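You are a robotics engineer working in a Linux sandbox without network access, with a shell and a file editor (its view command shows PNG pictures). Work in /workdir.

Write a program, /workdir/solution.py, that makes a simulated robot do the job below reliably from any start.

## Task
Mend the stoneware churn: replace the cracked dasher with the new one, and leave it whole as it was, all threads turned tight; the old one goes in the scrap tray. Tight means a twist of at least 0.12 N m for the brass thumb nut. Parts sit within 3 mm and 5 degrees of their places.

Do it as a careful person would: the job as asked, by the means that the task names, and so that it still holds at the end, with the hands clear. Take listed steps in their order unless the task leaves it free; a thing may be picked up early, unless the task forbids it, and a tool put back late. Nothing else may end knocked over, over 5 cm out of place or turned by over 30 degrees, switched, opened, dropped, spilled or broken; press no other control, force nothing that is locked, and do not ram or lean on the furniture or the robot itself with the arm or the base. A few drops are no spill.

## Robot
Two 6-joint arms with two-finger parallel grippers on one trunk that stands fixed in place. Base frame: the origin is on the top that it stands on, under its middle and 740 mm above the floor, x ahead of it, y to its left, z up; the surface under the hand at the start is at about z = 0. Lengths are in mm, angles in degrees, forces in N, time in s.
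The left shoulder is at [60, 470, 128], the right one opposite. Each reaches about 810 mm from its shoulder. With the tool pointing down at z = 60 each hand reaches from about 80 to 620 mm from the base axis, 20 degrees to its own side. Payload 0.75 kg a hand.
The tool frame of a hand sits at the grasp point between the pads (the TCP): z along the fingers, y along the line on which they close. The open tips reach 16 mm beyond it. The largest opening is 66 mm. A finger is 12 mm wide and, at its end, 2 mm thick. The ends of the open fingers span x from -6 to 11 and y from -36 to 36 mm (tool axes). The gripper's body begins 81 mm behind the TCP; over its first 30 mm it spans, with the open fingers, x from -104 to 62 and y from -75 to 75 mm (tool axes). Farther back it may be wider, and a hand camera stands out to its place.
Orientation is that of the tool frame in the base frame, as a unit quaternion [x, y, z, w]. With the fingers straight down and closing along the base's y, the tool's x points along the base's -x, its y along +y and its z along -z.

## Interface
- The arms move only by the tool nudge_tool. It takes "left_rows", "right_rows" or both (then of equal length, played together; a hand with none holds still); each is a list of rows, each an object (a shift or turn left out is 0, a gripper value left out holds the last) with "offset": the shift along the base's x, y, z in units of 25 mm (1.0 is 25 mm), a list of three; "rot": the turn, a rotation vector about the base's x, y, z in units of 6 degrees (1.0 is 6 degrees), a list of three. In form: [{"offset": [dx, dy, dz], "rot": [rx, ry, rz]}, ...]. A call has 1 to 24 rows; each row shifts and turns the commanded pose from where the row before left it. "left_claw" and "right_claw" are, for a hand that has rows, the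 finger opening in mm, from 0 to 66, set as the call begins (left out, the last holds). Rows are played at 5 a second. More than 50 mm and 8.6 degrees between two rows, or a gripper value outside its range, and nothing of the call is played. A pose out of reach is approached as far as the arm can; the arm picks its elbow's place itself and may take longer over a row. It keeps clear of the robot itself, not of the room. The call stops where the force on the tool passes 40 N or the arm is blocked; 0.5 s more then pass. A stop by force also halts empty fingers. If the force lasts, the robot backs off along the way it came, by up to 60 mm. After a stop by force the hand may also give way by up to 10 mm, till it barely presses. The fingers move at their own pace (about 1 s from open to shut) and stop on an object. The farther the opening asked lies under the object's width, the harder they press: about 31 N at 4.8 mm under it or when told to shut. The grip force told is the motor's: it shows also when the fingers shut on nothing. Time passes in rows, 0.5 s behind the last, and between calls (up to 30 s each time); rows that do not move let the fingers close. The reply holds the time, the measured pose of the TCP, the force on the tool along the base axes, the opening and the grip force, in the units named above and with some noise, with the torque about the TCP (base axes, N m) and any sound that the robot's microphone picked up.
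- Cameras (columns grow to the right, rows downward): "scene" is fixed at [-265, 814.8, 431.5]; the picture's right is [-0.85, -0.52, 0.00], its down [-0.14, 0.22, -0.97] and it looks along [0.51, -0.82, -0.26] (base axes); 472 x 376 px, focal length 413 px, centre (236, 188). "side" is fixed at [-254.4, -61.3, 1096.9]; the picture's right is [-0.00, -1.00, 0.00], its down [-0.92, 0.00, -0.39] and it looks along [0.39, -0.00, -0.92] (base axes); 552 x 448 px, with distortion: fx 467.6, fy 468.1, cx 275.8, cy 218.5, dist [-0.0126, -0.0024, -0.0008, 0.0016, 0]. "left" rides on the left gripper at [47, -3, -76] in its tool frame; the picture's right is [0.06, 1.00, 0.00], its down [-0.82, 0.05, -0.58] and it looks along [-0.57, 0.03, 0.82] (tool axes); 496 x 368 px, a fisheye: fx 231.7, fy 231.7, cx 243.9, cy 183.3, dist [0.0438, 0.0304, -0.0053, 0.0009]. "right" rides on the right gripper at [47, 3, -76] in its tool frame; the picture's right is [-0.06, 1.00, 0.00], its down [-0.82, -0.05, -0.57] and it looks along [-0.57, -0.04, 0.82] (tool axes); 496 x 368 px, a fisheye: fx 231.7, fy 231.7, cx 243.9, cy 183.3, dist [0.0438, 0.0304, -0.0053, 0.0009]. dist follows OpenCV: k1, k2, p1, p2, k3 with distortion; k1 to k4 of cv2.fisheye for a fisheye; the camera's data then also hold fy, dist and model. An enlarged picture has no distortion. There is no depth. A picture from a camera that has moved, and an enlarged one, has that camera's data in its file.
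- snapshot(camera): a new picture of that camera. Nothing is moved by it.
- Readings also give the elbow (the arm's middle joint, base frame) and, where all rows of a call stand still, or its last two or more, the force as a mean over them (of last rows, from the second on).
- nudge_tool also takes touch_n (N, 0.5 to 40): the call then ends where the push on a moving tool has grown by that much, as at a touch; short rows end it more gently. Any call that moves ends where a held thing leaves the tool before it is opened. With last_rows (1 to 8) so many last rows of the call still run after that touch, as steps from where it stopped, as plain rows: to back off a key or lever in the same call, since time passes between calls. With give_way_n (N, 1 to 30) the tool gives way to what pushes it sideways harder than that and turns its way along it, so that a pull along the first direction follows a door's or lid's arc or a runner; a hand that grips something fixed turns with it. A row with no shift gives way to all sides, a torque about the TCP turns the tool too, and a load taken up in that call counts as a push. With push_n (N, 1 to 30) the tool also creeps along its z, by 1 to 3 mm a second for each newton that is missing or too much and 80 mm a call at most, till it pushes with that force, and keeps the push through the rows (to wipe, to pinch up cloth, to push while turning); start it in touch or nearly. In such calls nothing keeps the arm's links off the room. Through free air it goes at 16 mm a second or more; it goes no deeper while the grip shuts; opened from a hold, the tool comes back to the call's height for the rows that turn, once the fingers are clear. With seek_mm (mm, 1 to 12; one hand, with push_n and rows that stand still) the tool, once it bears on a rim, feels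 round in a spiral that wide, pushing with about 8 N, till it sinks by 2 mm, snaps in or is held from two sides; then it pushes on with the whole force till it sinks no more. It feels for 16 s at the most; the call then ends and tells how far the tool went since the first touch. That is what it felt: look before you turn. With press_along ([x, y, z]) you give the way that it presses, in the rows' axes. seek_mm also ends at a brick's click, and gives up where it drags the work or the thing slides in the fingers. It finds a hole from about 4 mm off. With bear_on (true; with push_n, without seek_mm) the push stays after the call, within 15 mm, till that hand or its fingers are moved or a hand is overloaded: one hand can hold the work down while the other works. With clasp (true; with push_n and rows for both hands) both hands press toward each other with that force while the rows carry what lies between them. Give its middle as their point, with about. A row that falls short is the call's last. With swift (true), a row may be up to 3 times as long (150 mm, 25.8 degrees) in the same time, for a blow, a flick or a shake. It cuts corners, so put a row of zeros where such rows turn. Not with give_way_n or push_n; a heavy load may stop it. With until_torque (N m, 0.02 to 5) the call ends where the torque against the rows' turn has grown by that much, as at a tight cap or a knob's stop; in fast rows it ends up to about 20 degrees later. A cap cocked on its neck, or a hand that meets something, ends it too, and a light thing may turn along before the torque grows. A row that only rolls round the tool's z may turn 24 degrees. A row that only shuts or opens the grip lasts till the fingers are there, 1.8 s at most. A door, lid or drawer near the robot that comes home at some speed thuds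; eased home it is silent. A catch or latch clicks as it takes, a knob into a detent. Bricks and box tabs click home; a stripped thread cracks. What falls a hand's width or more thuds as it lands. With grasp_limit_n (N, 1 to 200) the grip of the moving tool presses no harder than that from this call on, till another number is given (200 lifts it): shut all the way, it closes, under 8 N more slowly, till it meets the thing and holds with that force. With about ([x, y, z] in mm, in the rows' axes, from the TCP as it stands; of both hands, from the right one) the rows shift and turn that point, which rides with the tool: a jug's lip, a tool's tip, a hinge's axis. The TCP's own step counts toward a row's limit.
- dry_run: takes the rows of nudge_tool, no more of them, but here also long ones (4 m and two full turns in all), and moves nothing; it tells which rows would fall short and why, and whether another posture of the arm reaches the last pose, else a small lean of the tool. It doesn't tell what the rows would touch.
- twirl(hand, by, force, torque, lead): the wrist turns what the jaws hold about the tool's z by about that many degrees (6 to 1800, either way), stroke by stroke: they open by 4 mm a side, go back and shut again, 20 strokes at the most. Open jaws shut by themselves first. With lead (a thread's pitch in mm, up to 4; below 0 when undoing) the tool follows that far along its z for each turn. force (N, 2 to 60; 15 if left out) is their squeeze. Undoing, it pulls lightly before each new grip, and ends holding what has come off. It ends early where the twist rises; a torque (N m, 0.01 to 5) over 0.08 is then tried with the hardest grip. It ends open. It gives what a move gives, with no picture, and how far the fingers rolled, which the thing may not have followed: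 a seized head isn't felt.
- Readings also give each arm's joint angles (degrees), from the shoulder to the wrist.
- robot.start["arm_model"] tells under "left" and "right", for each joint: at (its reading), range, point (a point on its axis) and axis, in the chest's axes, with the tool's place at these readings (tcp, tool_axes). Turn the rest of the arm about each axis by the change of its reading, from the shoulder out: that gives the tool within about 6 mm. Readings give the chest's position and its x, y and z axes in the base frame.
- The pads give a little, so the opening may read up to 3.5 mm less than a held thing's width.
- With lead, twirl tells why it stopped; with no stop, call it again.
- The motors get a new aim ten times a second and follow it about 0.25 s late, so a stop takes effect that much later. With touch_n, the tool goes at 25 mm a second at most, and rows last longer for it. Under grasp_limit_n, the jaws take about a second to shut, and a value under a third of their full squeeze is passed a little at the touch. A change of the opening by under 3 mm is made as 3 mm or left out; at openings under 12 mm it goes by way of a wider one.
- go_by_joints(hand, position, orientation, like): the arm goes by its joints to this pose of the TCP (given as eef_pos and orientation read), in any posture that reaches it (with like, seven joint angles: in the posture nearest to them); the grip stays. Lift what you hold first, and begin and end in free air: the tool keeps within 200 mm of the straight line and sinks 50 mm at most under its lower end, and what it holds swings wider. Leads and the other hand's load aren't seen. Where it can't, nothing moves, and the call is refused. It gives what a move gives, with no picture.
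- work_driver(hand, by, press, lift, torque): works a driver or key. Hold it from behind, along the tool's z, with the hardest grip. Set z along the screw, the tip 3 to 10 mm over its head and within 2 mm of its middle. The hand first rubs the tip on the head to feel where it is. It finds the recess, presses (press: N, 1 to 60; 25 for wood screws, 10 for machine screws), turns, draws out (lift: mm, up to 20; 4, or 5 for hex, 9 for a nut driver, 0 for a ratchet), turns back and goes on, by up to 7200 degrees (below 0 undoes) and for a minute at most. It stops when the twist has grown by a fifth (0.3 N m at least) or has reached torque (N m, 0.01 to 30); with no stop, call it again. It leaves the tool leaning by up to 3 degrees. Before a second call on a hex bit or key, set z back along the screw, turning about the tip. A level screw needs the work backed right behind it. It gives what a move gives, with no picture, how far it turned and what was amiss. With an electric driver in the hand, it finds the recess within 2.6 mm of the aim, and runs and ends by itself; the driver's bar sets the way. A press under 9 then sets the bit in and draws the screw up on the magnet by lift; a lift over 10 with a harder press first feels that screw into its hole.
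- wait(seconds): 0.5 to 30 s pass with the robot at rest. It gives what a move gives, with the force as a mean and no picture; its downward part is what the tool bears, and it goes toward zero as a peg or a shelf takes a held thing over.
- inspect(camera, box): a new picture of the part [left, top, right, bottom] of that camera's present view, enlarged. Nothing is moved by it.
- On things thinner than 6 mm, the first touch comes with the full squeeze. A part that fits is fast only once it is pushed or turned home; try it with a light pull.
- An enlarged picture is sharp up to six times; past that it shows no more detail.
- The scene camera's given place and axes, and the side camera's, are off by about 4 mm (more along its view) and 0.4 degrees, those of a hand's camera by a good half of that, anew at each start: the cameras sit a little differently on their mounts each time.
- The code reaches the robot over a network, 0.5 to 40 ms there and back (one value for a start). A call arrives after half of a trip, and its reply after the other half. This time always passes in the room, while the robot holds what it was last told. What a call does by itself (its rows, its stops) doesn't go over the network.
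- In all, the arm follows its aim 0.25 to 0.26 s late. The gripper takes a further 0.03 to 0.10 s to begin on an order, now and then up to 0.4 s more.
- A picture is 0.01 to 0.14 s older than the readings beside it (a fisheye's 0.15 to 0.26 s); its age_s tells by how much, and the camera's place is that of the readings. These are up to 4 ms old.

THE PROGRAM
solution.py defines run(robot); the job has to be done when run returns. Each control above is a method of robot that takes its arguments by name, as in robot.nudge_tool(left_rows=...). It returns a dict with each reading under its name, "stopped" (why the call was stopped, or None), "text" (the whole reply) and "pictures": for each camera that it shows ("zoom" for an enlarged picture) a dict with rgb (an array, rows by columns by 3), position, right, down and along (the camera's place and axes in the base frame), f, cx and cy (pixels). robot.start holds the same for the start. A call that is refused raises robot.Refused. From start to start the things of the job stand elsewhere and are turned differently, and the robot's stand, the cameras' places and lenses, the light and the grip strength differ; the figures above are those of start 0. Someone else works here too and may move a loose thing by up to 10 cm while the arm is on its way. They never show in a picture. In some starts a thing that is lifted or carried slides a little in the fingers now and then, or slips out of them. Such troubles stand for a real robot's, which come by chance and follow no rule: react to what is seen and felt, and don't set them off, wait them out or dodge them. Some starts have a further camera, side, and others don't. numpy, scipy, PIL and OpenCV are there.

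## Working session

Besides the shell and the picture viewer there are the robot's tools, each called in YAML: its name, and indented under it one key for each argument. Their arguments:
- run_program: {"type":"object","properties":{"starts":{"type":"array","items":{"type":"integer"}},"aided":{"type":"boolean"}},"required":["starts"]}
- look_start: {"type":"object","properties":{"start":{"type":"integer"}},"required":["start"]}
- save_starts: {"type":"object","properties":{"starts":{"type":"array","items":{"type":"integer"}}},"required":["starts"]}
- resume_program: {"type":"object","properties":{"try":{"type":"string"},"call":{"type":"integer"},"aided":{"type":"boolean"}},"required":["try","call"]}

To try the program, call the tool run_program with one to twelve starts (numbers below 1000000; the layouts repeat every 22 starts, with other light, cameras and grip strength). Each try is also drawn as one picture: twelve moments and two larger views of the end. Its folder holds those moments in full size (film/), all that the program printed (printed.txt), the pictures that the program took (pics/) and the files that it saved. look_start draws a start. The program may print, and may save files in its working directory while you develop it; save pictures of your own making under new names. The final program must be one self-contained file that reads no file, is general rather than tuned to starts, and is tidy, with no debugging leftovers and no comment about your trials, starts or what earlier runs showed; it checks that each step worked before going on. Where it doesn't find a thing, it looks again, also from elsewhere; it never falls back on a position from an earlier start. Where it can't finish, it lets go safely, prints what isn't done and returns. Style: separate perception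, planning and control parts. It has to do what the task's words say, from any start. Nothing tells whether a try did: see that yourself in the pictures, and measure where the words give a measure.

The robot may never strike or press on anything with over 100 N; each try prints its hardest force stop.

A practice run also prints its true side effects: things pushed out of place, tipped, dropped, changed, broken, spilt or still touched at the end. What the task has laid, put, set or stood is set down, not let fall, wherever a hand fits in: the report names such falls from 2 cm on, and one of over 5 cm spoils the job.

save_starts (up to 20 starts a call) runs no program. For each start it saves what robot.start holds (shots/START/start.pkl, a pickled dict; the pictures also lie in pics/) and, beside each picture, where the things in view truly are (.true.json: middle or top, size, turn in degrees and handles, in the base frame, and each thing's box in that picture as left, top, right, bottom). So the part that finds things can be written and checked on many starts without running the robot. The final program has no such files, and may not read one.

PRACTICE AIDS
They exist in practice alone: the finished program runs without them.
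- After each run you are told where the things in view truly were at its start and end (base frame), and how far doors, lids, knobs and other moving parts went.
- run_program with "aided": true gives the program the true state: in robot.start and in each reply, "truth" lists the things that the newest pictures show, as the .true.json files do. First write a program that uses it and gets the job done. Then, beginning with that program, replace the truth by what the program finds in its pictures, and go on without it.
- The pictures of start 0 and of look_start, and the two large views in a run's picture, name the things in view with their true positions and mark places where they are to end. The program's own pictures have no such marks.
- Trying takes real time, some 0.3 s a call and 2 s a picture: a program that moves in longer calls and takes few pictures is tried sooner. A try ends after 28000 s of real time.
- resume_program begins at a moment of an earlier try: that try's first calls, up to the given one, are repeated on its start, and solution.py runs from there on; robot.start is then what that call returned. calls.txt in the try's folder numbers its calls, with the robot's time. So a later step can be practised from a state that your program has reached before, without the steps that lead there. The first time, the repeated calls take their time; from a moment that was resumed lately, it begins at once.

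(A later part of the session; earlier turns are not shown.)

```bash
cd /workdir/dev; cat src/20_shapes.py; cat dbg.py tape.py x_trials.py build.py
```

```text
# ============================================================================
# Perception: shapes, and fitting them to the edges in a picture
# ============================================================================

class Shape:
    """A body as samples along its edges, and as convex solids that hide what lies behind them."""

    def __init__(self):
        self.edges = np.zeros((0, 15))  # point, step to the next, normals and widths of the two faces, weight
        self.tubes = np.zeros((0, 6))   # point on an upright axis, radius, step to the next, side
        self.solids = []                # half-spaces: normal, offset

    def _edge(self, points, tangent, normal_a, normal_b, width_a, width_b, weight):
        columns = (points, tangent, normal_a, normal_b, [width_a, width_b, weight])
        self.edges = np.vstack([self.edges, np.hstack([np.broadcast_to(c, points.shape) for c in columns])])

    def lathe(self, profile, at=(0, 0), count=48, rungs=4, weights=None):
        """A turned body. The profile of (radius, height) runs outwards, up, inwards and down a bore."""
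        profile = np.array(profile, float)
        out, middle = np.c_[ring(1, count, 180 / count), np.zeros(count)], np.r_[at, 0.0]
        steps = np.diff(profile, axis=0)
        normals = [(step[1] * out - step[0] * UP) / norm(step) for step in steps]
        for i, weight in enumerate(weights or [1] * (len(profile) - 2)):
            if weight:
                points = middle + profile[i + 1, 0] * out + profile[i + 1, 1] * UP
                step = np.cross(UP, out) * 2 * np.pi * profile[i + 1, 0] / count
                self._edge(points, step, normals[i], normals[i + 1], *norm(steps[i:i + 2]), weight)
        for (r0, z0), (r1, z1) in zip(profile, profile[1:]):
            if z1 <= z0:
                continue
            if abs(r1 - r0) < 0.2 * (z1 - z0):
                for k in (np.arange(rungs) + 0.5) / max(rungs, 1):
                    rung = [*at, z0 + k * (z1 - z0), r0 + k * (r1 - r0), (z1 - z0) / rungs]
                    self.tubes = np.vstack([self.tubes, rung + [1], rung + [-1]])
            faces = unit(np.c_[ring(z1 - z0, 24), np.full(24, r0 - r1)])
            feet = middle + np.c_[ring(0.99 * r0, 24), np.full(24, z0)]
            self.solids.append(np.vstack([np.c_[faces, (faces * feet).sum(1)], [0, 0, 1, z1], [0, 0, -1, -z0]]))
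        return self

    def prism(self, polygon, z0, z1, along=6, up=2, top=1, bottom=1):
        """An upright prism on a convex, anticlockwise polygon. With no bottom edges, the top ones always count."""
        corners = np.c_[polygon, np.zeros(len(polygon))]
        sides = np.roll(corners, -1, 0) - corners
        lengths, normals = norm(sides), unit(np.cross(sides, UP))
        counts = zip(np.broadcast_to(along, len(corners)), np.broadcast_to(up, len(corners)))
        for i, (n, m) in enumerate(counts):
            for z, sign, weight in ((z1, 1, top), (z0, -1, bottom)):
                if weight and n:
                    points = corners[i] + spread(n) * sides[i] + z * UP
                    self._edge(points, sides[i] / n, normals[i], sign * UP, z1 - z0 if bottom else 999, lengths[i - 1], weight)
            if m:
                points = corners[i] + (z0 + spread(m) * (z1 - z0)) * UP
                self._edge(points, UP * (z1 - z0) / m, normals[i - 1], normals[i], lengths[i - 1], lengths[i], 1)
        self.solids.append(np.vstack([np.c_[normals, (normals * corners).sum(1)], [0, 0, 1, z1], [0, 0, -1, -z0]]))
        return self

    def hole(self, polygon, z, along=3):
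        """The rim of a hole in a level face."""
        corners = np.c_[polygon, np.full(len(polygon), z)]
        for corner, side in zip(corners, np.roll(corners, -1, 0) - corners):
            self._edge(corner + spread(along) * side, side / along, UP, unit(np.cross(UP, side)), 6, 12, 1)
        return self

    def wedge(self, near, far, around=(0,) * 4, lengthwise=(0,) * 4):
        """A convex body between two quadrilaterals, sampled round the near one and along its length."""
        near, far = np.array(near, float), np.array(far, float)
        middle = np.vstack([near, far]).mean(0)

        def plane(p, q, r):
            normal = unit(np.cross(q - p, r - p))
            normal *= np.sign(normal @ (p - middle))
            return np.r_[normal, normal @ p]

        sides = [plane(near[i], near[(i + 1) % 4], far[i]) for i in range(4)]
        cap = plane(*near[:3])
        for i in range(4):
            for end, face, n in ((near[(i + 1) % 4], cap, around[i]), (far[i], sides[i - 1], lengthwise[i])):
                if n:
                    self._edge(near[i] + spread(n) * (end - near[i]), (end - near[i]) / n, face[:3], sides[i][:3], 0, 0, 1)
        self.solids.append(np.array(sides + [cap, plane(*far[:3])]))
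        return self

    def add(self, other, T=np.eye(4)):
        edges, tubes = other.edges.copy(), other.tubes.copy()
        edges[:, :3], tubes[:, :3] = apply(T, edges[:, :3]), apply(T, tubes[:, :3])
        for k in (3, 6, 9):
            edges[:, k:k + 3] = edges[:, k:k + 3] @ T[:3, :3].T
        self.edges, self.tubes = np.vstack([self.edges, edges]), np.vstack([self.tubes, tubes])
        self.solids += other.placed(T)
        return self

    def placed(self, T):
        """The solids, moved to the pose T."""
        turned = [solid[:, :3] @ T[:3, :3].T for solid in self.solids]
        return [np.c_[n, solid[:, 3] + n @ T[:3, 3]] for n, solid in zip(turned, self.solids)]

    def outline(self, eye, focal):
        """All samples as seen from the eye: points, tangents and weights (0 where no edge shows)."""
        e, u = self.edges, self.tubes
        ray = eye - e[:, :3]
        a, b = (unit(ray) * e[:, 6:9]).sum(1), (unit(ray) * e[:, 9:12]).sum(1)
        crease = np.minimum(a * e[:, 12], b * e[:, 13]) * focal / norm(ray) > 3
        away = eye[:2] - u[:, :2]
        angle = np.arctan2(away[:, 1], away[:, 0]) + u[:, 5] * np.arccos(np.minimum(u[:, 3] / (norm(away) + 1e-6), 1))
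        grazed = u[:, :3] + u[:, 3:4] * np.c_[np.cos(angle), np.sin(angle), np.zeros(len(u))]
        return (np.vstack([e[:, :3], grazed]), np.vstack([e[:, 3:6], u[:, 4:5] * UP]),
                np.r_[e[:, 14] * ((a * b < 0) + 0.5 * crease), norm(away) > 1.3 * u[:, 3]])


def depth_outside(points, solids):
    """For each point, at least how far it lies outside all the solids."""
    planes, first = stacked(solids)
    return np.maximum.reduceat(planes[:, :3] @ points.T - planes[:, 3:], first).min(0)


def stacked(solids):
    return np.vstack(solids), np.cumsum([0] + [len(solid) for solid in solids[:-1]])


def spread(count):
    return ((np.arange(count) + 0.5) / count)[:, None]


def hidden(points, eye, solids, grow=0.0):
    """Which points have one of the solids between them and the eye."""
    if not solids:
        return np.zeros(len(points), bool)
    planes, first = stacked(solids)
    near = np.float32(planes[:, 3] + grow - planes[:, :3] @ eye)[:, None]
    far = np.float32(planes[:, 3:] + grow - planes[:, :3] @ points.T)
    share = far / (far - near + 1e-9)
    enter = np.maximum.reduceat(np.where(far < 0, np.where(near < 0, 2, share), 0), first)
    leave = np.minimum.reduceat(np.where(near < 0, share, 1), first)
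    return (enter < leave).any(0)


class Fit(NamedTuple):
    pose: np.ndarray
    doubt: np.ndarray   # covariance of the pose
    match: float        # share of the visible outline that lies on edges
    seen: float         # share of the outline that is visible

    @property
    def merit(self):
        """For comparing poses that hide more or less of a thing."""
        return self.match * np.sqrt(self.seen)

    @property
    def good(self):
        """Enough to confirm a thing where it is expected."""
        return self.match > 0.66 and self.seen > 0.25

    @property
    def sure(self):
        """Enough to tell a thing that was searched for."""
        return self.match > 0.71


class View:
    """A picture with its lens; its methods take points in the camera's frame."""

    def __init__(self, picture):
        self.rgb = np.asarray(picture["rgb"])
        self.size = np.array(self.rgb.shape[1::-1])
        axes = np.array([picture["right"], picture["down"], picture["along"]], float).T
        self.pose = frame(picture["position"], Rotation.from_matrix(axes).as_matrix())
        self.focal = np.array([picture["f"], picture.get("fy", picture["f"])], float)
        self.centre = np.array([picture["cx"], picture["cy"]], float) - 0.5
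        self.fisheye, self.dist = picture.get("model") == "fisheye", picture.get("dist")
        self.smooth = cv2.GaussianBlur(self.rgb.astype(np.float32), (0, 0), 0.7)

    def pixels(self, points):
        if self.fisheye:
            r = norm(points[..., :2]) + 1e-9
            angle = np.minimum(np.arctan2(r, points[..., 2]), 1.6)
            flat = points[..., :2] * (angle * np.polyval([*self.dist[::-1], 1], angle ** 2) / r)[..., None]
        else:
            flat = points[..., :2] / np.maximum(points[..., 2:], 1e-3)
            if self.dist is not None:
                flat = flat * np.polyval([*self.dist[1::-1], 1], np.minimum(norm(flat) ** 2, 2))[..., None]
        return flat * self.focal + self.centre

    def inside(self, pixels, margin=0):
        return ((pixels >= margin) & (pixels <= self.size - 1 - margin)).all(-1)

    def showing(self, shape, T):
        """The samples that the shape itself doesn't hide: points, tangents and weights."""
        eye = inv(T)[:3, 3]
        points, tangents, weights = shape.outline(eye, self.focal[0])
        keep = np.flatnonzero(weights)
        keep = keep[~hidden(points[keep], eye, shape.solids, -0.15)]
        return points[keep], tangents[keep], weights[keep]

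    def visible(self, shape, T, blockers):
        """The samples that the picture shows: points, tangents and weights, and their share of the outline."""
        points, tangents, weights = self.showing(shape, T)
        ahead = apply(T, points)
        pixels = self.pixels(ahead)
        weights = weights * np.minimum(norm(self.pixels(apply(T, points + tangents)) - pixels) / 4, 1)
        keep = np.flatnonzero(self.inside(pixels, 3) & (ahead[:, 2] > 5))
        keep = keep[~hidden(ahead[keep], np.zeros(3), blockers)]
        return points[keep], tangents[keep], weights[keep], weights[keep].sum() / (weights.sum() + 1e-9)

    def project(self, T, points, tangents):
        """Pixels of samples, and the normals of their edges in the picture."""
        pixels = self.pixels(apply(T, points))
        step = self.pixels(apply(T, points + 0.1 * tangents)) - pixels
        return pixels, unit(np.c_[-step[:, 1], step[:, 0]])

    def edges_near(self, pixels, normals, reach):
        """Offset and strength of the likeliest edge along each normal."""
        offsets = np.arange(-reach - 1, reach + 1.01, 0.5)
        lines = pixels[:, None] + offsets[None, :, None] * normals[:, None]
        across = (normals[:, ::-1] * [1, -1])[:, None]
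        profile = sum(cv2.remap(self.smooth, (lines + k * across).astype(np.float32), None, cv2.INTER_LINEAR,
                                borderMode=cv2.BORDER_REPLICATE) for k in (-1.5, 0, 1.5)) / 3
        slope, offsets = norm(profile[:, 2:] - profile[:, :-2]), offsets[1:-1]
        peak = (slope[:, 1:-1] >= slope[:, :-2]) & (slope[:, 1:-1] > slope[:, 2:])
        score = peak * np.sqrt(slope[:, 1:-1]) * np.exp(-0.5 * (offsets[1:-1] / (0.7 * reach)) ** 2)
        best, rows = score.argmax(1) + 1, np.arange(len(pixels))
        a, b, c = (slope[rows, best + k] for k in (-1, 0, 1))
        found = score.max(1) > 0
        return found * (offsets[best] + 0.25 * (a - c) / np.minimum(a - 2 * b + c, -1e-6)), found * b

    def table_colours(self):
        """The shares of red and blue, against green, in the pixels that look like the table."""
        hue, saturation, value = cv2.split(cv2.cvtColor(self.smooth / 255, cv2.COLOR_RGB2HSV))
        pixels = self.smooth[(55 < hue) & (hue < 170) & (saturation > 0.2) & (value > 0.15)]
        return pixels / pixels[:, 1:2]

    def colours(self, balance):
        """For each kind of colour, a picture that is 1 where it shows, -1 where not, and 0 where it is black."""
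        hue, saturation, value = cv2.split(cv2.cvtColor(np.float32(self.smooth * balance / 255), cv2.COLOR_RGB2HSV))
        green = (68 < hue) & (hue < 150) & (saturation > 0.25)
        masks = {"green": green, "not green": ~green, "grey": saturation <= 0.25,
                 "wood": (12 < hue) & (hue < 62) & (saturation > 0.33),
                 "red": (np.abs(wrap(hue)) < 16) & (saturation > 0.5)}
        return {name: np.float32((2 * mask - 1) * (value > 0.1)) for name, mask in masks.items()}

    def best_shift(self, pixels, normals, weights, reach):
        """The shift of a whole outline that brings most of it onto edges."""
        steps = np.linspace(-reach, reach, 2 * min(int(reach), 14) + 1)
        shifts = np.stack(np.meshgrid(steps, steps), -1).reshape(-1, 1, 2)
        sides = [cv2.remap(self.smooth, np.float32(pixels + shifts + k * normals), None, cv2.INTER_LINEAR,
                           borderMode=cv2.BORDER_REPLICATE) for k in (-1, 1)]
        scores = np.sqrt(np.minimum(norm(sides[0] - sides[1]), 80)) @ weights
        return shifts[(scores * (1 - 0.15 * norm(shifts[:, 0]) / reach)).argmax(), 0]

    def fit(self, shape, guess, doubt, blockers=()):
        """Fit a shape, starting at a guessed pose with the covariance doubt."""
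        def slopes(T, points, normals):
            moved = self.pixels(np.array([apply(T @ step, points) for step in SMALL_STEPS]))
            return ((moved - self.pixels(apply(T, points))) * normals).sum(2).T / SMALL_STEP

        T, prior = guess, np.linalg.inv(doubt)
        points, tangents, weights, seen = self.visible(shape, T, blockers)
        if weights.sum() < 6:
            return Fit(guess, doubt, 0.0, 0.0)
        pixels, normals = self.project(T, points, tangents)
        J = slopes(T, points, normals)
        reach = np.clip(2 + 2.5 * np.sqrt(((J @ doubt) * J).sum(1).mean()), 4, 42)
        offsets = normals @ self.best_shift(pixels, normals, weights, reach)
        T = T @ exp6(np.linalg.solve(J.T @ J + prior, J.T @ offsets))
        for stage, reach in enumerate(np.maximum(reach * np.array([0.3, 0.2, 0.1, 0.05, 0, 0]), [3, 3, 2, 2, 2, 2])):
            if stage % 3 == 0:
                points, tangents, weights, seen = self.visible(shape, T, blockers)
                if weights.sum() < 6:
                    return Fit(guess, doubt, 0.0, 0.0)
            pixels, normals = self.project(T, points, tangents)
            J = slopes(T, points, normals)
            offsets, strength = self.edges_near(pixels, normals, round(reach))
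            targets = pixels + offsets[:, None] * normals
            for k in range(4):
                miss = ((self.pixels(apply(T, points)) - targets) * normals).sum(1)
                tolerance = max(0.5, reach / (2 + 1.5 * k))
                trust = weights * np.clip((strength - 3) / 12, 0, 1) / (1 + (miss / tolerance) ** 2) ** 1.5
                information = (J.T * trust) @ J + prior
                T = T @ exp6(-np.linalg.solve(information, (J.T * trust) @ miss + prior @ log6(inv(guess) @ T)))
        matched = (np.abs(miss) < 1.0) & (strength > 5)
        return Fit(T, np.linalg.inv(information), weights @ matched / weights.sum(), seen)


SMALL_STEP = 0.01
SMALL_STEPS = [exp6(SMALL_STEP * step) for step in np.eye(6)]
# ---- development logging ----
import pickle,traceback,functools,sys,time
WALL=open('wall.txt','w')
np.set_printoptions(precision=1,suppress=True,linewidth=250)
LOG=open('log.txt','w');DEPTH=[0];TRUTH={}
TN={'churn':'stoneware churn','tray':'scrap tray','new dasher':'new dasher','old dasher':'cracked dasher','lid':'wooden churn lid','crank':'red churn crank','nut':'brass thumb nut','leaflet':'leaflet'}
def log(*a): print(TAPE.n,'%.1f %.1f'%(time.time()%1e5,time.process_time()),a[0],file=WALL,flush=True);print('%4d'%TAPE.n,' '*DEPTH[0],*a,file=LOG,flush=True)
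def fm(x):
    if isinstance(x,np.ndarray) and x.shape==(4,4):return '<%s|%.0f t%.1f>'%(x[:3,3],yaw_of(x),min(tilt_of(x),180-tilt_of(x)))
    if isinstance(x,Arm):return x.hand
    if callable(x):return getattr(x,'__name__','step')
    if isinstance(x,Sight):return 'sight'
    if isinstance(x,(list,tuple)):return '('+','.join(fm(y) for y in x[:4])+')'
    if isinstance(x,float):return '%.2f'%x
    return str(x)
def tru(name):
    t=TRUTH.get(TN.get(name))
    return '' if not t else 'TRUE(%d) %s z%s yaw %s tilt %s'%(t['n'],t['centre'][:2],t['foot_top_z'],t['yaw'],t['tilt'])
def traced(cls,name):
    f=getattr(cls,name)
    @functools.wraps(f)
    def g(s,*a,**k):
        log('>',name,*[fm(x) for x in a]);DEPTH[0]+=1
        try:r=f(s,*a,**k)
        except Exception as e:
            DEPTH[0]-=1;log('!',name,repr(e));raise
        DEPTH[0]-=1
        if r is not None:log('<',name,fm(r))
        return r
    setattr(cls,name,g)
for n in list(vars(Job)):
    if not n.startswith('_') and callable(vars(Job)[n]) and not isinstance(vars(Job)[n],staticmethod) and n not in('use','churn_arm','spot','check','gauge','gauge_held','seat_pose','over_nut','arrived','rest','placing','target','feel','turn_nut'):traced(Job,n)
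_note=Arm.note
def note(s,reply):
    _note(s,reply)
    for t in reply.get('truth') or []:
        if 'centre' in t:TRUTH[t['name']]={**t,'n':TAPE.n}
Arm.note=note
_play=Arm.play
def play(s,rows,claw=None,**o):
    r=_play(s,rows,claw,**o);fr=sys._getframe(1);chain=[]
    while fr and len(chain)<3:
        if fr.f_code.co_name not in('follow','move','g'):chain.append(fr.f_code.co_name)
        fr=fr.f_back
    MSG[:]=['.',s.hand[0],chain[0],fm(s.pose),'F',np.round(s.force).astype(int),'Tz %.2f'%s.torque[2],'op %.1f'%s.opening,s.reply['stopped'] or '']
    if chain[0]!='step' or not r:log(*MSG)
    return r
MSG=[]
Arm.play=play
_step=Stroke.step
def step(st,goal,length):
    _step(st,goal,length);log('.',MSG[1],'s%.1f'%length,MSG[3],MSG[5],'gap %.1f %s lag %.1f push %.0f'%(st.gap(goal),st.miss(goal)[:2],st.lag,st.push))
Stroke.step=step
def draw(view,items,blockers=(),sc=2):
    im=cv2.resize(view.rgb,None,fx=sc,fy=sc,interpolation=cv2.INTER_CUBIC)
    for shape,T in items:
        P,tg,w,_=view.visible(shape,T,blockers)
        if not len(P):continue
        uv,n=view.project(T,P,tg);off,st=view.edges_near(uv,n,2)
        for q,o,s in zip(uv,off,st):
            cv2.circle(im,tuple(np.round(((q+.5)*sc-.5)*8).astype(int)),12,(0,255,255) if abs(o)<1 and s>5 else (255,0,255),-1,cv2.LINE_AA,3)
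    return im
FITS=[]
_fit=View.fit
def fit(s,*a,**k):
    r=_fit(s,*a,**k);FITS.append(r);return r
View.fit=fit
def watched(name):
    f=getattr(Scene,name)
    def g(s,sight,thing,*a):
        del FITS[:];old=s.pose(thing) if thing in s.names() else None
        r=f(s,sight,thing,*a);b=FITS[-1] if name=='observe' else max(FITS,key=lambda x:x.match,default=Fit(0,0,0,0))
        known=thing in s.names()
        log('#',name,thing,r,'m %.2f s %.2f'%(b.match,b.seen),fm(s.pose(thing)) if known else '','d %s'%log6(inv(old)@s.pose(thing)) if old is not None else '','off '+fm(s.riding[thing][1]) if name=='measure' else '',tru(thing))
        if known and os.environ.get('DRAW'):
            im=draw(sight.view,[(s.shape(thing),s.relative(sight,thing))],s.blockers(sight,thing));cv2.putText(im,'%d %s %s %.2f'%(TAPE.n,name,thing,b.match),(5,28),0,1,(255,255,0),2)
            cv2.imwrite('f%04d_%s_%s.jpg'%(TAPE.n,name,thing.replace(' ','')),im[:,:,::-1])
        return r
    setattr(Scene,name,g)
for n in('observe','measure','find','find_on_churn'):watched(n)
_run0=run
def run(robot):
    try:_run0(robot)
    except Exception:
        log(traceback.format_exc());print(traceback.format_exc().strip().split('\n')[-1][-200:])
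# ---- record / replay ----
import os,pickle,json
def _pack(r):
    r=dict(r)
    if r.get('pictures'): r['pictures']={k:{**p,'rgb':cv2.imencode('.png',np.ascontiguousarray(p['rgb']))[1]} for k,p in r['pictures'].items()}
    return r
def _unpack(r):
    r=dict(r)
    if r.get('pictures'): r['pictures']={k:{**p,'rgb':cv2.imdecode(p['rgb'],1)} for k,p in r['pictures'].items()}
    return r
def read_tape(path):
    out=[]
    with open(path,'rb') as f:
        while True:
            try: out.append(pickle.load(f))
            except EOFError: return out
class TapeEnd(BaseException): pass
class Tape:
    def __init__(s,robot,src=None,upto=None):
        s.robot=robot;s.old=[];s.n=0
        s.Refused=getattr(robot,'Refused',KeyError)
        if robot is not None and os.path.exists('/workdir/dev/resume.txt') and robot.start.get('t',1)>0.5:
            src,upto=open('/workdir/dev/resume.txt').read().split();upto=int(upto)
        if src: s.old=read_tape(f'/workdir/runs/{src}/tape.pkl')[:None if upto is None else upto+1]
        s.f=open('tape.pkl','wb') if robot is not None else None
        s.start=_unpack(s.old[0][2]) if s.old else robot.start
        s.save('start',{},s.start)
    def save(s,name,kw,r):
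        if s.f: pickle.dump((name,kw,_pack(r)),s.f);s.f.flush()
    def __getattr__(s,name):
        def call(**kw):
            s.n+=1
            if s.n<len(s.old):
                assert s.old[s.n][0]==name,(s.n,name,s.old[s.n][0])
                r=_unpack(s.old[s.n][2])
            elif s.robot is None: raise TapeEnd()
            else:
                try:r=getattr(s.robot,name)(**kw)
                except s.Refused as e:
                    s.save(name,kw,{'refused':str(e)});log('REFUSED',name,str(e)[:200]);raise
            s.save(name,kw,r)
            if 'refused' in r:raise s.Refused(r['refused'])
            return r
        return call
_run=run
def run(robot):
    global TAPE
    TAPE=Tape(robot)
    _run(TAPE)
# ---- experiment: repeated insertions with made-up errors ----
_fit_on=Job.fit_on;DONE=set();STIRS=[0]
_stir=Arm.stir
def stir(s,*a):STIRS[0]+=1;return _stir(s,*a)
Arm.stir=stir
def trials(self,arm,name):
    scene, kind = self.scene, KINDS[name]
    entry, hover = kind.entry - kind.seat, ROD_TOP + 14 - kind.seat
    rest = self.rest(name)
    goal0 = self.placing(arm, name, self.seat_pose(name), "churn")
    turned = upright(yaw=yaw_of(inv(self.seat_pose(name)) @ goal0 @ scene.riding[name][1]))
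    def aim():
        offset = scene.riding[name][1]
        return nearest_turn(self.seat_pose(name) @ turned, goal0 @ offset, kind.period) @ inv(offset)
    r={'new dasher':1.2,'lid':2.5,'crank':1.3,'nut':1.4}[name]
    for k,e in enumerate(ring(r,6 if name!='lid' else 3,10)):
        if k%3==0:
            self.regard(arm, "churn", raised(goal0, hover + 10))
            if name in self.OVER_DASHER:self.gauge(arm, "new dasher")
        arm.travel(raised(aim(), hover))
        before=scene.riding[name][1];self.gauge(arm, name)
        log('X slip',log6(inv(before)@scene.riding[name][1]))
        goal=frame((*e,0))@aim()
        if name=='crank':goal=goal@upright(yaw=(4,-4,0)[k%3])
        stroke = Stroke(arm, -UP, scene.riding[name][1][:3, 3])
        stroke.run(raised(goal, entry + 4), 5)
        stroke.line_up(goal, 0.4 if name in ("crank", "nut") else 0.7)
        STIRS[0]=0;n0=TAPE.n
        ok=stroke.work_in(raised(goal, max(entry - {'lid':31}.get(name,19), rest + 2)), 3, 5 if name == "crank" else 0)
        log('X trial',name,e,ok,'stirs',STIRS[0],'calls',n0,TAPE.n,'gap %.1f'%(stroke.gap(goal)-rest))
        arm.relax();up=Stroke(arm,UP)
        up.run(raised(goal,hover),5,10,6)
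def fit_on(self,arm,name):
    if name not in DONE:
        DONE.add(name);trials(self,arm,name)
    return _fit_on(self,arm,name)
Job.fit_on=fit_on
import sys,glob
# build.py [extra files...] -> /workdir/solution.py
parts=[open(f).read().strip('\n') for f in sorted(glob.glob('/workdir/dev/src/*.py'))]
parts+=[open(f).read().strip('\n') for f in sys.argv[1:]]
open('/workdir/solution.py','w').write('\n\n\n'.join(parts)+'\n')
open('/workdir/dev/core.py','w').write('\n\n\n'.join(open(f).read().strip('\n') for f in sorted(glob.glob('/workdir/dev/src/*.py')))+'\n')
```

```bash
cd /workdir/dev; grep -n "X trial" /workdir/runs/023_start23/log.txt /workdir/runs/023_start26/log.txt | sed 's/.*start//' | cut -c1-130; grep -n "def work_in" -A32 src_v2/60_control.py
```

```text
23/log.txt:352: 252    X trial new dasher [1.2 0.2] True stirs 3 calls 241 252 gap 103.8
23/log.txt:371: 269    X trial new dasher [0.4 1.1] True stirs 2 calls 265 269 gap 104.1
23/log.txt:386: 282    X trial new dasher [-0.8  0.9] True stirs 1 calls 279 282 gap 98.8
23/log.txt:557: 413    X trial lid [2.5 0.4] True stirs 4 calls 396 413 gap 16.8
23/log.txt:590: 444    X trial lid [-1.6  1.9] True stirs 2 calls 432 444 gap 19.9
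23/log.txt:619: 471    X trial lid [-0.9 -2.3] True stirs 1 calls 460 471 gap 23.1
23/log.txt:709: 548     X trial crank [1.3 0.2] True stirs 3 calls 538 548 gap 2.0
23/log.txt:735: 572     X trial crank [0.4 1.2] True stirs 1 calls 568 572 gap 3.1
23/log.txt:758: 593     X trial crank [-0.8  1. ] True stirs 1 calls 588 593 gap 2.3
23/log.txt:786: 617     X trial crank [-1.3 -0.2] True stirs 1 calls 612 617 gap 3.0
23/log.txt:809: 638     X trial crank [-0.4 -1.2] True stirs 0 calls 632 638 gap 0.4
23/log.txt:835: 662     X trial crank [ 0.8 -1. ] True stirs 3 calls 655 662 gap 2.0
23/log.txt:941: 738     X trial nut [1.4 0.2] True stirs 0 calls 735 738 gap 1.5
23/log.txt:955: 750     X trial nut [0.5 1.3] True stirs 0 calls 748 750 gap 3.3
23/log.txt:983: 776     X trial nut [-0.9  1.1] False stirs 6 calls 764 776 gap 3.7
23/log.txt:1004: 793     X trial nut [-1.4 -0.2] True stirs 5 calls 785 793 gap 3.1
23/log.txt:1026: 813     X trial nut [-0.5 -1.3] False stirs 6 calls 801 813 gap 3.6
23/log.txt:1053: 838     X trial nut [ 0.9 -1.1] False stirs 6 calls 825 838 gap 4.6
26/log.txt:286: 209    X trial new dasher [1.2 0.2] True stirs 3 calls 199 209 gap 104.3
26/log.txt:310: 231    X trial new dasher [0.4 1.1] True stirs 2 calls 222 231 gap 103.7
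26/log.txt:340: 259    X trial new dasher [-0.8  0.9] True stirs 5 calls 245 259 gap 103.8
26/log.txt:371: 286    X trial new dasher [-1.2 -0.2] False stirs 6 calls 272 286 gap 113.2
26/log.txt:390: 303    X trial new dasher [-0.4 -1.1] True stirs 0 calls 295 303 gap 103.8
26/log.txt:409: 320    X trial new dasher [ 0.8 -0.9] True stirs 0 calls 313 320 gap 105.0
26/log.txt:490: 391    X trial lid [2.5 0.4] True stirs 1 calls 381 391 gap 20.6
26/log.txt:523: 422    X trial lid [-1.6  1.9] True stirs 5 calls 404 422 gap 20.1
26/log.txt:555: 452    X trial lid [-0.9 -2.3] True stirs 1 calls 439 452 gap 22.5
26/log.txt:642: 526     X trial crank [1.3 0.2] False stirs 6 calls 515 526 gap 8.4
26/log.txt:668: 550     X trial crank [0.4 1.2] False stirs 6 calls 539 550 gap 9.5
26/log.txt:696: 576     X trial crank [-0.8  1. ] True stirs 1 calls 570 576 gap 3.5
26/log.txt:833: 678     X trial nut [1.4 0.2] True stirs 1 calls 672 678 gap 3.2
26/log.txt:846: 689     X trial nut [0.5 1.3] True stirs 1 calls 686 689 gap 0.1
26/log.txt:868: 709     X trial nut [-0.9  1.1] True stirs 3 calls 701 709 gap -0.2
26/log.txt:894: 731     X trial nut [-1.4 -0.2] True stirs 5 calls 722 731 gap 3.0
26/log.txt:905: 740     X trial nut [-0.5 -1.3] True stirs 0 calls 738 740 gap 0.3
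26/log.txt:922: 755     X trial nut [ 0.9 -1.1] True stirs 1 calls 750 755 gap 1.3
187:    def work_in(self, goal, pace, twist):
188-        """Go on to a goal, stirring where the held part catches."""
189-        for radius in (1.5, 2.5, 3.5, 5):
190-            if self.run(goal, pace):
191-                return True
192-            start = self.place
193-            self.arm.wiggle(radius, twist)
194-            self.account(start, np.zeros(3))
195-        return self.run(goal, pace)
```

```bash
cd /workdir/dev; cat st.py t_rel.py rec_states.py; cat /workdir/tools/l.py; ls /workdir/runs | tail -30
```

```text
# state(run, n): the scene after call n of a run (replayed with its own code, cached), loaded into the present core; sight(run, n)
import os,subprocess,pickle,rp
from data import *
from ba2 import draw
from tape_lib import _unpack
def state(run,n):
    p=f'/tmp/state_{run}_{n}.pkl'
    if not os.path.exists(p):
        subprocess.run(['python','/workdir/dev/rp.py',run,str(n)],stdout=subprocess.DEVNULL);os.rename('/tmp/state.pkl',p)
    sc,pl=rp.restore(run,p);sc.riding.pop('stud',None);return sc,pl
_T={}
def sight(run,n,sc=None):
    t=_T.get(run) or _T.setdefault(run,read_tape(f'/workdir/runs/{run}/tape.pkl'));h=t[n][1]['camera']
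    r=next(t[k][2] for k in range(n,-1,-1) if h+'_eef_pos' in t[k][2])
    s=Sight(h,frame(r[h+'_eef_pos'],Rotation.from_quat(r[h+'_orientation']).as_matrix()),r[h+'_opening'],View(list(_unpack(t[n][2])['pictures'].values())[0]))
    if sc:sc.readings[h]=s.reading
    return s
def fm(x):return '<%s|%.0f t%.1f>'%(x[:3,3],yaw_of(x),min(tilt_of(x),180-tilt_of(x)))
_S={}
def tape(run):return _T.get(run) or _T.setdefault(run,read_tape(f'/workdir/runs/{run}/tape.pkl'))
def after(run,n):
    "the scene once call n has been digested"
    import core,copy
    S=_S.get(run) or _S.setdefault(run,pickle.load(open(f'/workdir/dev/states/{run}.pkl','rb')));d=copy.deepcopy(S[n])
    w=core.World(tape(run)[0][2]);vars(w).update(d['world']);sc=core.Scene(w);vars(sc).update(d['scene']);vars(sc).update(S['maps']);return sc
def truth(run,n):
    out={}
    for k in range(n+1):
        for t in tape(run)[k][2].get('truth') or []:out[t['name']]=t
    return out
import sys;from st import *
np.set_printoptions(precision=1,suppress=True,linewidth=200)
run=sys.argv[1];part=sys.argv[4];TN={'churn':'stoneware churn','new dasher':'new dasher','old dasher':'cracked dasher','lid':'wooden churn lid','crank':'red churn crank','nut':'brass thumb nut'}
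t=tape(run)
for n in range(int(sys.argv[2]),int(sys.argv[3])):
    tr={x['name']:x for x in t[n][2].get('truth') or []};sc=after(run,n)
    if TN[part] not in tr or t[n][0]!='nudge_tool':continue
    a=tr[TN[part]];c=truth(run,n)[TN['churn']]
    P=sc.pose(part);C=sc.pose('churn');mid={'nut':6,'crank':6,'lid':14,'new dasher':55}[part]
    rel=apply(P,mid*UP)-apply(C,(P[2,3]+mid)*UP)
    print(n,'true',np.array(a['centre'][:2])-c['centre'][:2],a['foot_top_z'],a['tilt'],a['yaw'],'est',rel[:2],'%.1f'%P[2,3],'t%.1f'%tilt_of(P),list((t[n][2].get('pictures') or {})))
# rec_states.py RUN: replays a run with its own code and keeps the state before every call -> states/RUN.pkl
import sys,os,types,pickle,copy,shutil
run=sys.argv[1];d=f'/tmp/rs_{run}';shutil.rmtree(d,ignore_errors=True);os.makedirs(d);os.chdir(d)
m=types.ModuleType('sol');sys.modules['sol']=m;g=m.__dict__
exec(compile(open(f'/workdir/runs/{run}/solution.py').read(),'solution.py','exec'),g)
jobs=[];init=g['Job'].__init__
def new(s,*a):init(s,*a);jobs.append(s)
g['Job'].__init__=new;S={};ga=g['Tape'].__getattr__
def get(s,name):
    if jobs:
        sc=jobs[0].scene
        S[s.n]=copy.deepcopy(dict(scene={k:v for k,v in vars(sc).items() if k not in('world','room','table')},world={k:v for k,v in vars(sc.world).items() if k!='links'}))
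    return ga(s,name)
g['Tape'].__getattr__=get
g['TAPE']=g['Tape'](None,run,None)
try:g['_run'](g['TAPE'])
except g['TapeEnd']:pass
sc=jobs[0].scene;S['maps']=dict(room=sc.room,table=sc.table)
pickle.dump(S,open(f'/workdir/dev/states/{run}.pkl','wb'))
#!/usr/bin/env python
# l.py RUN from to [filter-regex] : compact log view
import sys,re,glob
run=glob.glob('/workdir/runs/'+sys.argv[1]+'*')[0];a=int(sys.argv[2]) if sys.argv[2:] else 0;b=int(sys.argv[3]) if sys.argv[3:] else 9999;f=sys.argv[4] if sys.argv[4:] else '.'
for l in open(run+'/log.txt'):
    m=re.match(r' *(\d+) ',l)
    if not m or not a<=int(m[1])<=b or not re.search(f,l):continue
    l=re.sub(r' +',' ',l.strip()).replace('[ ','[').replace(' ]',']').replace('-0. ','0 ').replace('. ',' ').replace('.]',']').replace(' True','').replace('.0,',',').replace('.0]',']')
    if not sys.argv[5:]:l=re.sub(r'TRUE.*','',l)
    print(l[:230])
012_start6
012_start7
012_start8
012_start9
013_start11
013_start12
013_start15
013_start16
013_start17
013_start18
013_start19
013_start20
013_start21
014_start4
015_start4
016_start0
016_start4
017_start0
017_start4
018_start4
019_start2
019_start4
020_start2
020_start4
021_start15
021_start5
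022_start31
022_start37
023_start23
023_start26
```

```bash
cd /workdir/dev; python /workdir/tools/l.py 023_start26 186 231 | cut -c1-150; echo; python /workdir/tools/l.py 023_start26 500 527 | cut -c1-150
```

```text
186  r s5.0 <[6 -254.9 86.2]|-76 t0.4> [0 0 5] gap 0.2 [-0.7 -0.1] lag 0.0 push -0
187  r relax <[6.1 -254.9 85.8]|-76 t0.4> F [1 0 1] Tz 0.05 op 19.6
187 > lift right new dasher
188  r s4.0 <[6.2 -256.5 87.2]|-76 t1.2> [-1 1 -8] gap 43.6 [-0.2 1.6] lag 2.6 push -1
189  r s4.0 <[5.9 -254.9 90.2]|-76 t0.9> [-1 2 -8] gap 40.6 [0.2 0] lag 3.6 push -1
190  r s4.0 <[6.5 -255.2 94.2]|-76 t0.9> [-1 1 -8] gap 36.6 [-0.5 0.3] lag 0.0 push -1
191  r s22.0 <[6.1 -255.7 116.6]|-76 t0.8> [0 1 -7] gap 34.2 [0 0.8] lag 0.0 push -2
192  r s20.5 <[5.9 -256.9 135.8]|-76 t0.8> [0 3 -8] gap 15.0 [0.1 2] lag 0.0 push -2
193  r pause <[5.7 -256.4 137]|-76 t0.8> F [0 1 -7] Tz 0.00 op 19.6
194 # measure new dasher m 0.97 s 0.73 <[6.2 -258.7 51.3]|172 t0.6> d [0.8 -0.8 0.1 -0.1 0 96] off <[1.2 0 85.7]|112 t0.3> 
194 > regard right churn <[181.6 -12.9 262.6]|173 t0.3>
195  r travel <[183.8 -13.7 259.5]|173 t0.7> F [-3 -17 -10] Tz 0.04 op 19.6
196 # observe churn m 0.91 s 0.60 <[180 -12.9 -0]|-119 t0.1> d [0 -0.1 0 0 0 0.2] 
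196 < regard sight
197  r travel <[182.4 -12.1 246.7]|173 t0.7> F [5 19 7] Tz 0.01 op 19.6
198 # measure new dasher m 0.94 s 0.73 <[180.9 -12.9 161.1]|61 t0.6> d [0 0 0.1 0 0 -0] off <[1.2 0 85.6]|112 t0.3> 
198 X slip [0 0 0.1 0 0 -0]
199  r s3.6 <[182.5 -12.2 240.3]|173 t0.9> [6 19 7] gap -2.2 [0 0.7] lag 0.0 push 0
200  r s3.0 <[182.4 -11.3 234.9]|173 t1.0> [5 18 6] gap 15.3 [0.1 -0.1] lag 0.0 push -0
201  r s3.0 <[181.5 -12.3 231.5]|174 t1.0> [4 18 5] gap 11.9 [1.5 0.8] lag 0.0 push -1
202  r s3.0 <[182.4 -12.4 228.5]|174 t0.8> [4 18 6] gap 9.0 [0.3 0.8] lag 0.0 push 0
203  r s3.0 <[182.6 -12.7 228.5]|173 t0.5> [3 15 9] gap 8.9 [-0.1 0.6] lag 2.9 push 2
204  r s3.0 <[182.5 -13.6 228.3]|173 t0.1> [3 14 10] gap 8.7 [0 0.6] lag 5.7 push 3
205  r stir <[181 -14 228.7]|173 t0.5> F [1 13 5] Tz 0.02 op 19.6
206  r stir <[179.8 -13.6 228.7]|173 t0.6> F [1 12 6] Tz 0.02 op 19.6
207  r s3.0 <[180.7 -13.8 228.6]|173 t0.5> [1 10 12] gap 9.1 [2.1 0.3] lag 11.1 push 5
208  r stir <[179.5 -15.2 223.9]|173 t0.5> F [1 7 -2] Tz -0.01 op 19.6
209  r s3.0 <[181.5 -13.6 219.9]|173 t0.1> [1 9 5] gap 0.3 [0.8 0.6] lag 0.0 push -2
209 X trial new dasher [1.2 0.2] stirs 3 calls 199 209 gap 104.3
210  r relax <[181.7 -13.9 219.5]|173 t0.1> F [-1 -4 -4] Tz 0.05 op 19.6
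211  r s5.0 <[181.5 -13.9 227.8]|173 t0.5> [-3 -12 -7] gap 24.8 [1.2 1.3] lag 0.0 push -2
212  r s5.0 <[181.2 -13.1 232.8]|174 t0.2> [-4 -15 -8] gap 19.8 [1.5 0.5] lag 0.0 push -1
213  r s5.0 <[182.8 -13.4 235.5]|173 t0.4> [-4 -13 -8] gap 17.1 [-0.1 0.8] lag 2.3 push -1
214  r s5.0 <[182.7 -12.5 242.4]|173 t0.5> [-4 -14 -8] gap 10.1 [0 -0.2] lag 0.0 push -0
215  r s5.0 <[182.7 -12.4 246.6]|173 t0.4> [-4 -16 -8] gap 5.9 [0 -0.3] lag 0.8 push -0
216  r travel <[181.2 -12.5 252.8]|173 t0.6> F [-5 -16 -11] Tz 0.01 op 19.6
217 # measure new dasher m 0.92 s 0.73 <[178.8 -12.3 166.1]|61 t0.8> d [0.3 0.8 -1.1 0.7 -0.2 -0.6] off <[1.8 0.6 86.7]|113 t0.7> 
217 X slip [0.3 0.8 -1.1 0.7 -0.2 -0.6]
218  r s5.0 <[183.5 -11.6 249.2]|173 t0.4> [3 14 6] gap 5.5 [-1.6 -0.5] lag 1.4 push 1
219  r s5.0 <[183.3 -11.1 238.3]|174 t1.0> [5 19 7] gap -5.4 [-1 0] lag 0.0 push 0
220  r s0.0 <[181.6 -11.3 237.9]|174 t1.1> [5 20 7] gap 121.2 [1.6 0] lag 0.0 push 1
221  r s0.0 <[183.6 -12.1 238.8]|174 t0.9> [5 18 7] gap 122.2 [-1.3 0.9] lag 0.9 push 0
222  r s0.0 <[182.8 -12.1 239]|174 t0.9> [2 6 -1] gap 122.4 [-0.1 0.7] lag 1.1 push -8
223  r s3.0 <[182.9 -10.8 234.8]|174 t0.8> [5 20 6] gap 14.1 [-0.2 -0.7] lag 0.0 push -0
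224  r s3.0 <[181.5 -10.9 231.8]|174 t0.9> [4 19 6] gap 11.2 [1.7 -0.8] lag 0.0 push -0
225  r s3.0 <[182.2 -11.3 229.7]|174 t0.7> [5 19 7] gap 9.0 [0.6 -0.4] lag 0.9 push 0
226  r s3.0 <[182 -11.9 229.6]|174 t0.4> [4 18 8] gap 9.0 [0.6 -0.3] lag 3.8 push 1
227  r s3.0 <[181.8 -12.4 229.6]|174 t0.1> [4 17 9] gap 8.9 [0.5 -0.3] lag 6.7 push 3
228  r stir <[181.4 -13.9 228.1]|174 t0.2> F [4 17 6] Tz -0.04 op 19.6
229  r s3.0 <[182.3 -13.8 226.2]|174 t0.3> [0 6 3] gap 5.5 [-0.2 1.8] lag 7.4 push -4
230  r stir <[180.9 -15 222.4]|174 t0.8> F [0 5 -6] Tz 0.02 op 19.7
231  r s2.0 <[182.9 -13.3 220.4]|174 t0.3> [3 11 6] gap -0.3 [-0.7 1.3] lag 0.0 push -1
231 X trial new dasher [0.4 1.1] stirs 2 calls 222 231 gap 103.7

500  r s4.0 <[142.8 -190.8 29]|149 t1.3> [0 0 -8] gap 35.5 [0 0.3] lag 0.0 push -1
501  r s22.0 <[142.2 -192 49.6]|149 t1.5> [0 1 -8] gap 35.0 [0.6 1.5] lag 0.0 push -1
502  r s21.0 <[142.9 -190.1 70.7]|149 t1.0> [0 2 -8] gap 13.8 [-0.2 -0.4] lag 0.0 push -1
503  r pause <[142.8 -190.2 71.4]|149 t1.0> F [0 1 -8] Tz -0.06 op 33.5
504 # measure crank m 0.89 s 0.86 <[140.8 -189.5 51.7]|-30 t0.6> d [0.3 -0.9 -0.1 -0.2 -0.2 0.8] off <[1.9 -0.2 19.7]|179 t0.7> 
504 > regard right churn <[178.8 -14.5 196.7]|38 t0.7>
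506  r travel <[177.8 -14 234.7]|37 t0.3> F [-5 -15 -8] Tz -0.03 op 33.5
507 # observe churn m 0.85 s 0.71 <[179.8 -11.4 0]|-119 t0.1> d [-0.2 -0.1 0 0 0 -0.2] 
507 < regard sight
508 # measure new dasher m 0.72 s 0.62 <[179.9 -11.9 30.3]|-142 t0.3> d [0 -0.2 0 0.1 0 -0.3] off <[0.4 0.4 30.3]|-23 t0.2> 
509  r travel <[179 -13 182.3]|38 t0.5> F [4 17 4] Tz -0.02 op 33.5
510 # measure crank m 0.89 s 0.86 <[180.6 -11.7 162.7]|-142 t0.5> d [-0.1 0 0 0.1 0.4 0] off <[1.9 -0.1 19.7]|179 t0.5> 
510 X slip [-0.1 0 0 0.1 0.4 0]
511  r s5.0 <[180.6 -13.8 179]|33 t1.0> [5 15 3] gap 14.3 [-1.1 0.2] lag 1.7 push -2
512  r s5.0 <[179.9 -13.9 172.6]|33 t0.9> [4 16 2] gap 7.9 [-0.4 0.3] lag 0.0 push -4
513  r s5.0 <[178.9 -13.6 166]|33 t0.8> [4 16 3] gap 1.3 [0.8 -0.1] lag 0.0 push -2
514  r s0.0 <[179.8 -13.4 166]|33 t1.0> [4 14 2] gap 17.4 [-0.2 -0.3] lag 0.1 push -4
515  r s0.0 <[179.8 -13.5 166.1]|33 t1.1> [3 9 0] gap 17.5 [-0.3 -0.2] lag 0.2 push -6
516  r s3.0 <[179.8 -13.7 162.7]|33 t1.0> [4 13 2] gap 12.1 [-0.2 -0] lag 0.0 push -4
517  r s3.0 <[179.1 -13.6 160.9]|33 t1.1> [3 12 5] gap 10.2 [0.5 -0.2] lag 1.2 push -1
518  r s3.0 <[179.6 -13.8 160.8]|33 t1.5> [2 12 7] gap 10.2 [0 -0.2] lag 4.1 push 1
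519  r s3.0 <[179.8 -13.6 160.7]|33 t1.7> [0 0 8] gap 10.1 [-0.2 -0.4] lag 7.0 push 2
520  r stir <[180.6 -12.8 160.4]|34 t1.9> F [1 6 8] Tz 0.07 op 33.5
521  r stir <[180.7 -12.6 160.2]|34 t2.0> F [-2 2 6] Tz 0.05 op 33.5
522  r s3.0 <[180.7 -13 160.1]|33 t1.8> [0 5 11] gap 9.4 [-1 -1.1] lag 11.4 push 5
523  r stir <[181.8 -12.4 159.6]|33 t2.1> F [2 10 17] Tz 0.06 op 33.5
524  r stir <[182.2 -12.4 158.6]|34 t2.2> F [1 4 12] Tz 0.07 op 33.5
525  r stir <[181.4 -12 157.9]|34 t2.1> F [-2 1 11] Tz 0.09 op 33.5
526  r stir <[181.8 -11.6 157]|35 t2.2> F [2 8 16] Tz 0.09 op 33.5
526 X trial crank [1.3 0.2] False stirs 6 calls 515 526 gap 8.4
527  r relax <[181.9 -11.9 157.5]|34 t2.1> F [-2 -6 -4] Tz 0.02 op 33.5
```

```bash
cd /workdir/dev; export OMP_NUM_THREADS=1 OPENBLAS_NUM_THREADS=1; cat t_lead2.py; python t_lead2.py 023_start26 216 228; python t_lead2.py 023_start26 509 520
```

```text
# t_lead2.py RUN a b: the orders and readings, joint by joint
import sys;from data import *
run=sys.argv[1];a,b=int(sys.argv[2]),int(sys.argv[3])
t=read_tape(f'/workdir/runs/{run}/tape.pkl');st=t[0][2];W=World(st)
rd=lambda r,h:frame(r[h+'_eef_pos'],Rotation.from_quat(r[h+'_orientation']).as_matrix())
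O={h:rd(st,h) for h in HANDS};prev={}
np.set_printoptions(precision=2,suppress=True,linewidth=220)
for n,(name,kw,r) in enumerate(t):
    h=None
    if name=='go_by_joints':
        h=kw['hand'];O[h]=frame(kw['position'],Rotation.from_quat(kw['orientation']).as_matrix())
    if name=='nudge_tool':
        h='left' if 'left_rows' in kw else 'right'
        for row in kw[h+'_rows']:O[h]=frame(O[h][:3,3]+25*np.array(row['offset']),turn(6*np.array(row['rot']))@O[h][:3,:3])
        if r['stopped']:O[h]=rd(r,h)
    if h:
        L=W.links[h];R=rd(r,h);qo,qr=L.angles(O[h]),L.angles(R);m,w=L.slack(R)
        if a<=n<=b and h in prev:print(n,h[0],'dO',wrap(qo-prev[h][0])[:5],'dR',wrap(qr-prev[h][1])[:5],'lead',(wrap(qo-qr)-m)[:5],'w%.2f'%w[1],(O[h]-R)[:3,3].round(1))
        prev[h]=qo,qr
216 r dO [-0.07  0.62 -2.12  0.52  1.94] dR [-0.1   1.1  -3.01  0.67  2.65] lead [-0.25  0.45  0.38  0.18 -0.36] w1.33 [ 1.2 -1.3  6.7]
218 r dO [-0.   -1.8   1.68 -0.68 -1.46] dR [-0.02 -0.1   0.87 -0.55 -1.01] lead [-0.24 -1.24  1.18  0.05 -0.81] w1.33 [ 0.5 -5.2 16.9]
219 r dO [ 0.   -0.37  1.59  0.44 -1.05] dR [ 0.    0.05  2.09  0.09 -1.42] lead [-0.23 -1.65  0.69  0.4  -0.45] w1.34 [-0.9 -5.7 22.9]
220 r dO [ 0.03 -0.07  0.11  0.14 -0.05] dR [-0.05 -0.19  0.39  0.6  -0.18] lead [-0.15 -1.53  0.42 -0.05 -0.32] w1.34 [ 0.  -5.5 23.3]
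221 r dO [ 0.04 -0.06  0.09 -0.53 -0.16] dR [-0.02 -0.14  0.03 -0.57 -0.02] lead [-0.09 -1.46  0.48 -0.01 -0.45] w1.34 [-0.5 -4.9 22.4]
222 r dO [ 0.02 -0.02  0.04  0.48 -0.13] dR [-0.01 -0.11  0.14  0.26 -0.09] lead [-0.05 -1.37  0.38  0.22 -0.49] w1.34 [-1.4 -4.1 22.2]
223 r dO [ 0.01 -0.2   0.92  0.04 -0.85] dR [ 0.01 -0.04  0.89  0.03 -0.96] lead [-0.05 -1.53  0.42  0.23 -0.38] w1.34 [-1.6 -4.7 23.4]
224 r dO [ 0.03 -0.22  0.93 -0.05 -0.59] dR [ 0.01 -0.33  1.13  0.37 -0.83] lead [-0.03 -1.42  0.22 -0.19 -0.15] w1.34 [-0.4 -5.  23.4]
225 r dO [ 0.01 -0.16  0.94 -0.4  -0.75] dR [ 0.   -0.22  0.76 -0.23 -0.6 ] lead [-0.02 -1.36  0.4  -0.36 -0.3 ] w1.34 [ 0.2 -4.8 22. ]
226 r dO [ 0.   -0.14  0.8  -0.15 -0.62] dR [ 0.02 -0.51  0.84 -0.04 -0.69] lead [-0.04 -1.    0.36 -0.47 -0.24] w1.33 [ 0.9 -4.3 19. ]
227 r dO [ 0.   -0.15  0.83 -0.14 -0.69] dR [ 0.07 -0.5   0.82 -0.15 -0.7 ] lead [-0.11 -0.65  0.37 -0.46 -0.23] w1.33 [ 1.6 -3.8 16. ]
228 r dO [-0.14 -0.05  0.28  0.46  0.62] dR [ 0.08 -0.19  0.59 -0.2  -0.08] lead [-0.33 -0.51  0.06  0.2   0.47] w1.33 [ 0.8 -5.  16.2]
509 r dO [ -0.01  -3.33  12.15  -0.44 -10.82] dR [  0.03  -0.9   11.52  -0.31 -10.56] lead [ 0.06 -1.42  0.28 -0.06 -0.1 ] w1.32 [-1.  -2.7 22.7]
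511 r dO [-0.01  0.02  0.97 -0.33 -1.03] dR [ 0.   -0.25  1.03 -0.51 -1.  ] lead [ 0.05 -1.16  0.22  0.12 -0.13] w1.32 [-1.3 -1.8 20.8]
512 r dO [-0.    0.03  1.01  0.39 -1.07] dR [-0.01 -0.13  1.43  0.21 -1.43] lead [ 0.06 -1.   -0.21  0.3   0.23] w1.32 [-1.8 -1.  21.7]
513 r dO [-0.01  0.05  1.39  0.13 -1.47] dR [-0.01  0.02  1.23  0.33 -1.33] lead [ 0.06 -0.97 -0.04  0.1   0.09] w1.32 [-1.1 -0.9 20.6]
514 r dO [-0.01  0.    0.   -0.48 -0.01] dR [-0.02 -0.   -0.01 -0.19 -0.11] lead [ 0.07 -0.97 -0.03 -0.19  0.19] w1.32 [-0.3 -1.5 20.5]
515 r dO [0.01 0.   0.   0.03 0.19] dR [ 0.04 -0.07  0.09 -0.1  -0.08] lead [ 0.04 -0.9  -0.12 -0.06  0.45] w1.32 [-0.6 -2.  20.3]
516 r dO [-0.05  0.09  0.87  0.41 -1.12] dR [-0.04  0.05  0.57  0.09 -0.56] lead [ 0.03 -0.87  0.18  0.26 -0.11] w1.32 [-1.4 -0.7 18.5]
517 r dO [-0.01  0.06  0.61  0.07 -0.68] dR [-0.01 -0.09  0.49  0.22 -0.53] lead [ 0.03 -0.72  0.31  0.12 -0.25] w1.31 [-0.8 -0.6 16.6]
518 r dO [-0.04  0.11  0.41 -0.4  -0.45] dR [-0.03 -0.37  0.59 -0.09 -0.7 ] lead [ 0.01 -0.26  0.12 -0.19 -0.  ] w1.31 [ 0.4 -0.7 13.6]
519 r dO [-0.28  1.54 -0.01  0.6   0.06] dR [-0.07 -0.09  0.17  0.12 -0.27] lead [-0.2   1.37 -0.06  0.29  0.33] w1.31 [ 0.7 -0.1  0.8]
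520 r dO [-0.05  0.01  0.18 -0.29  0.06] dR [-0.06  0.09 -0.08 -0.02 -0.17] lead [-0.18  1.29  0.2   0.02  0.56] w1.31 [ 1.  -2.1  0. ]
```

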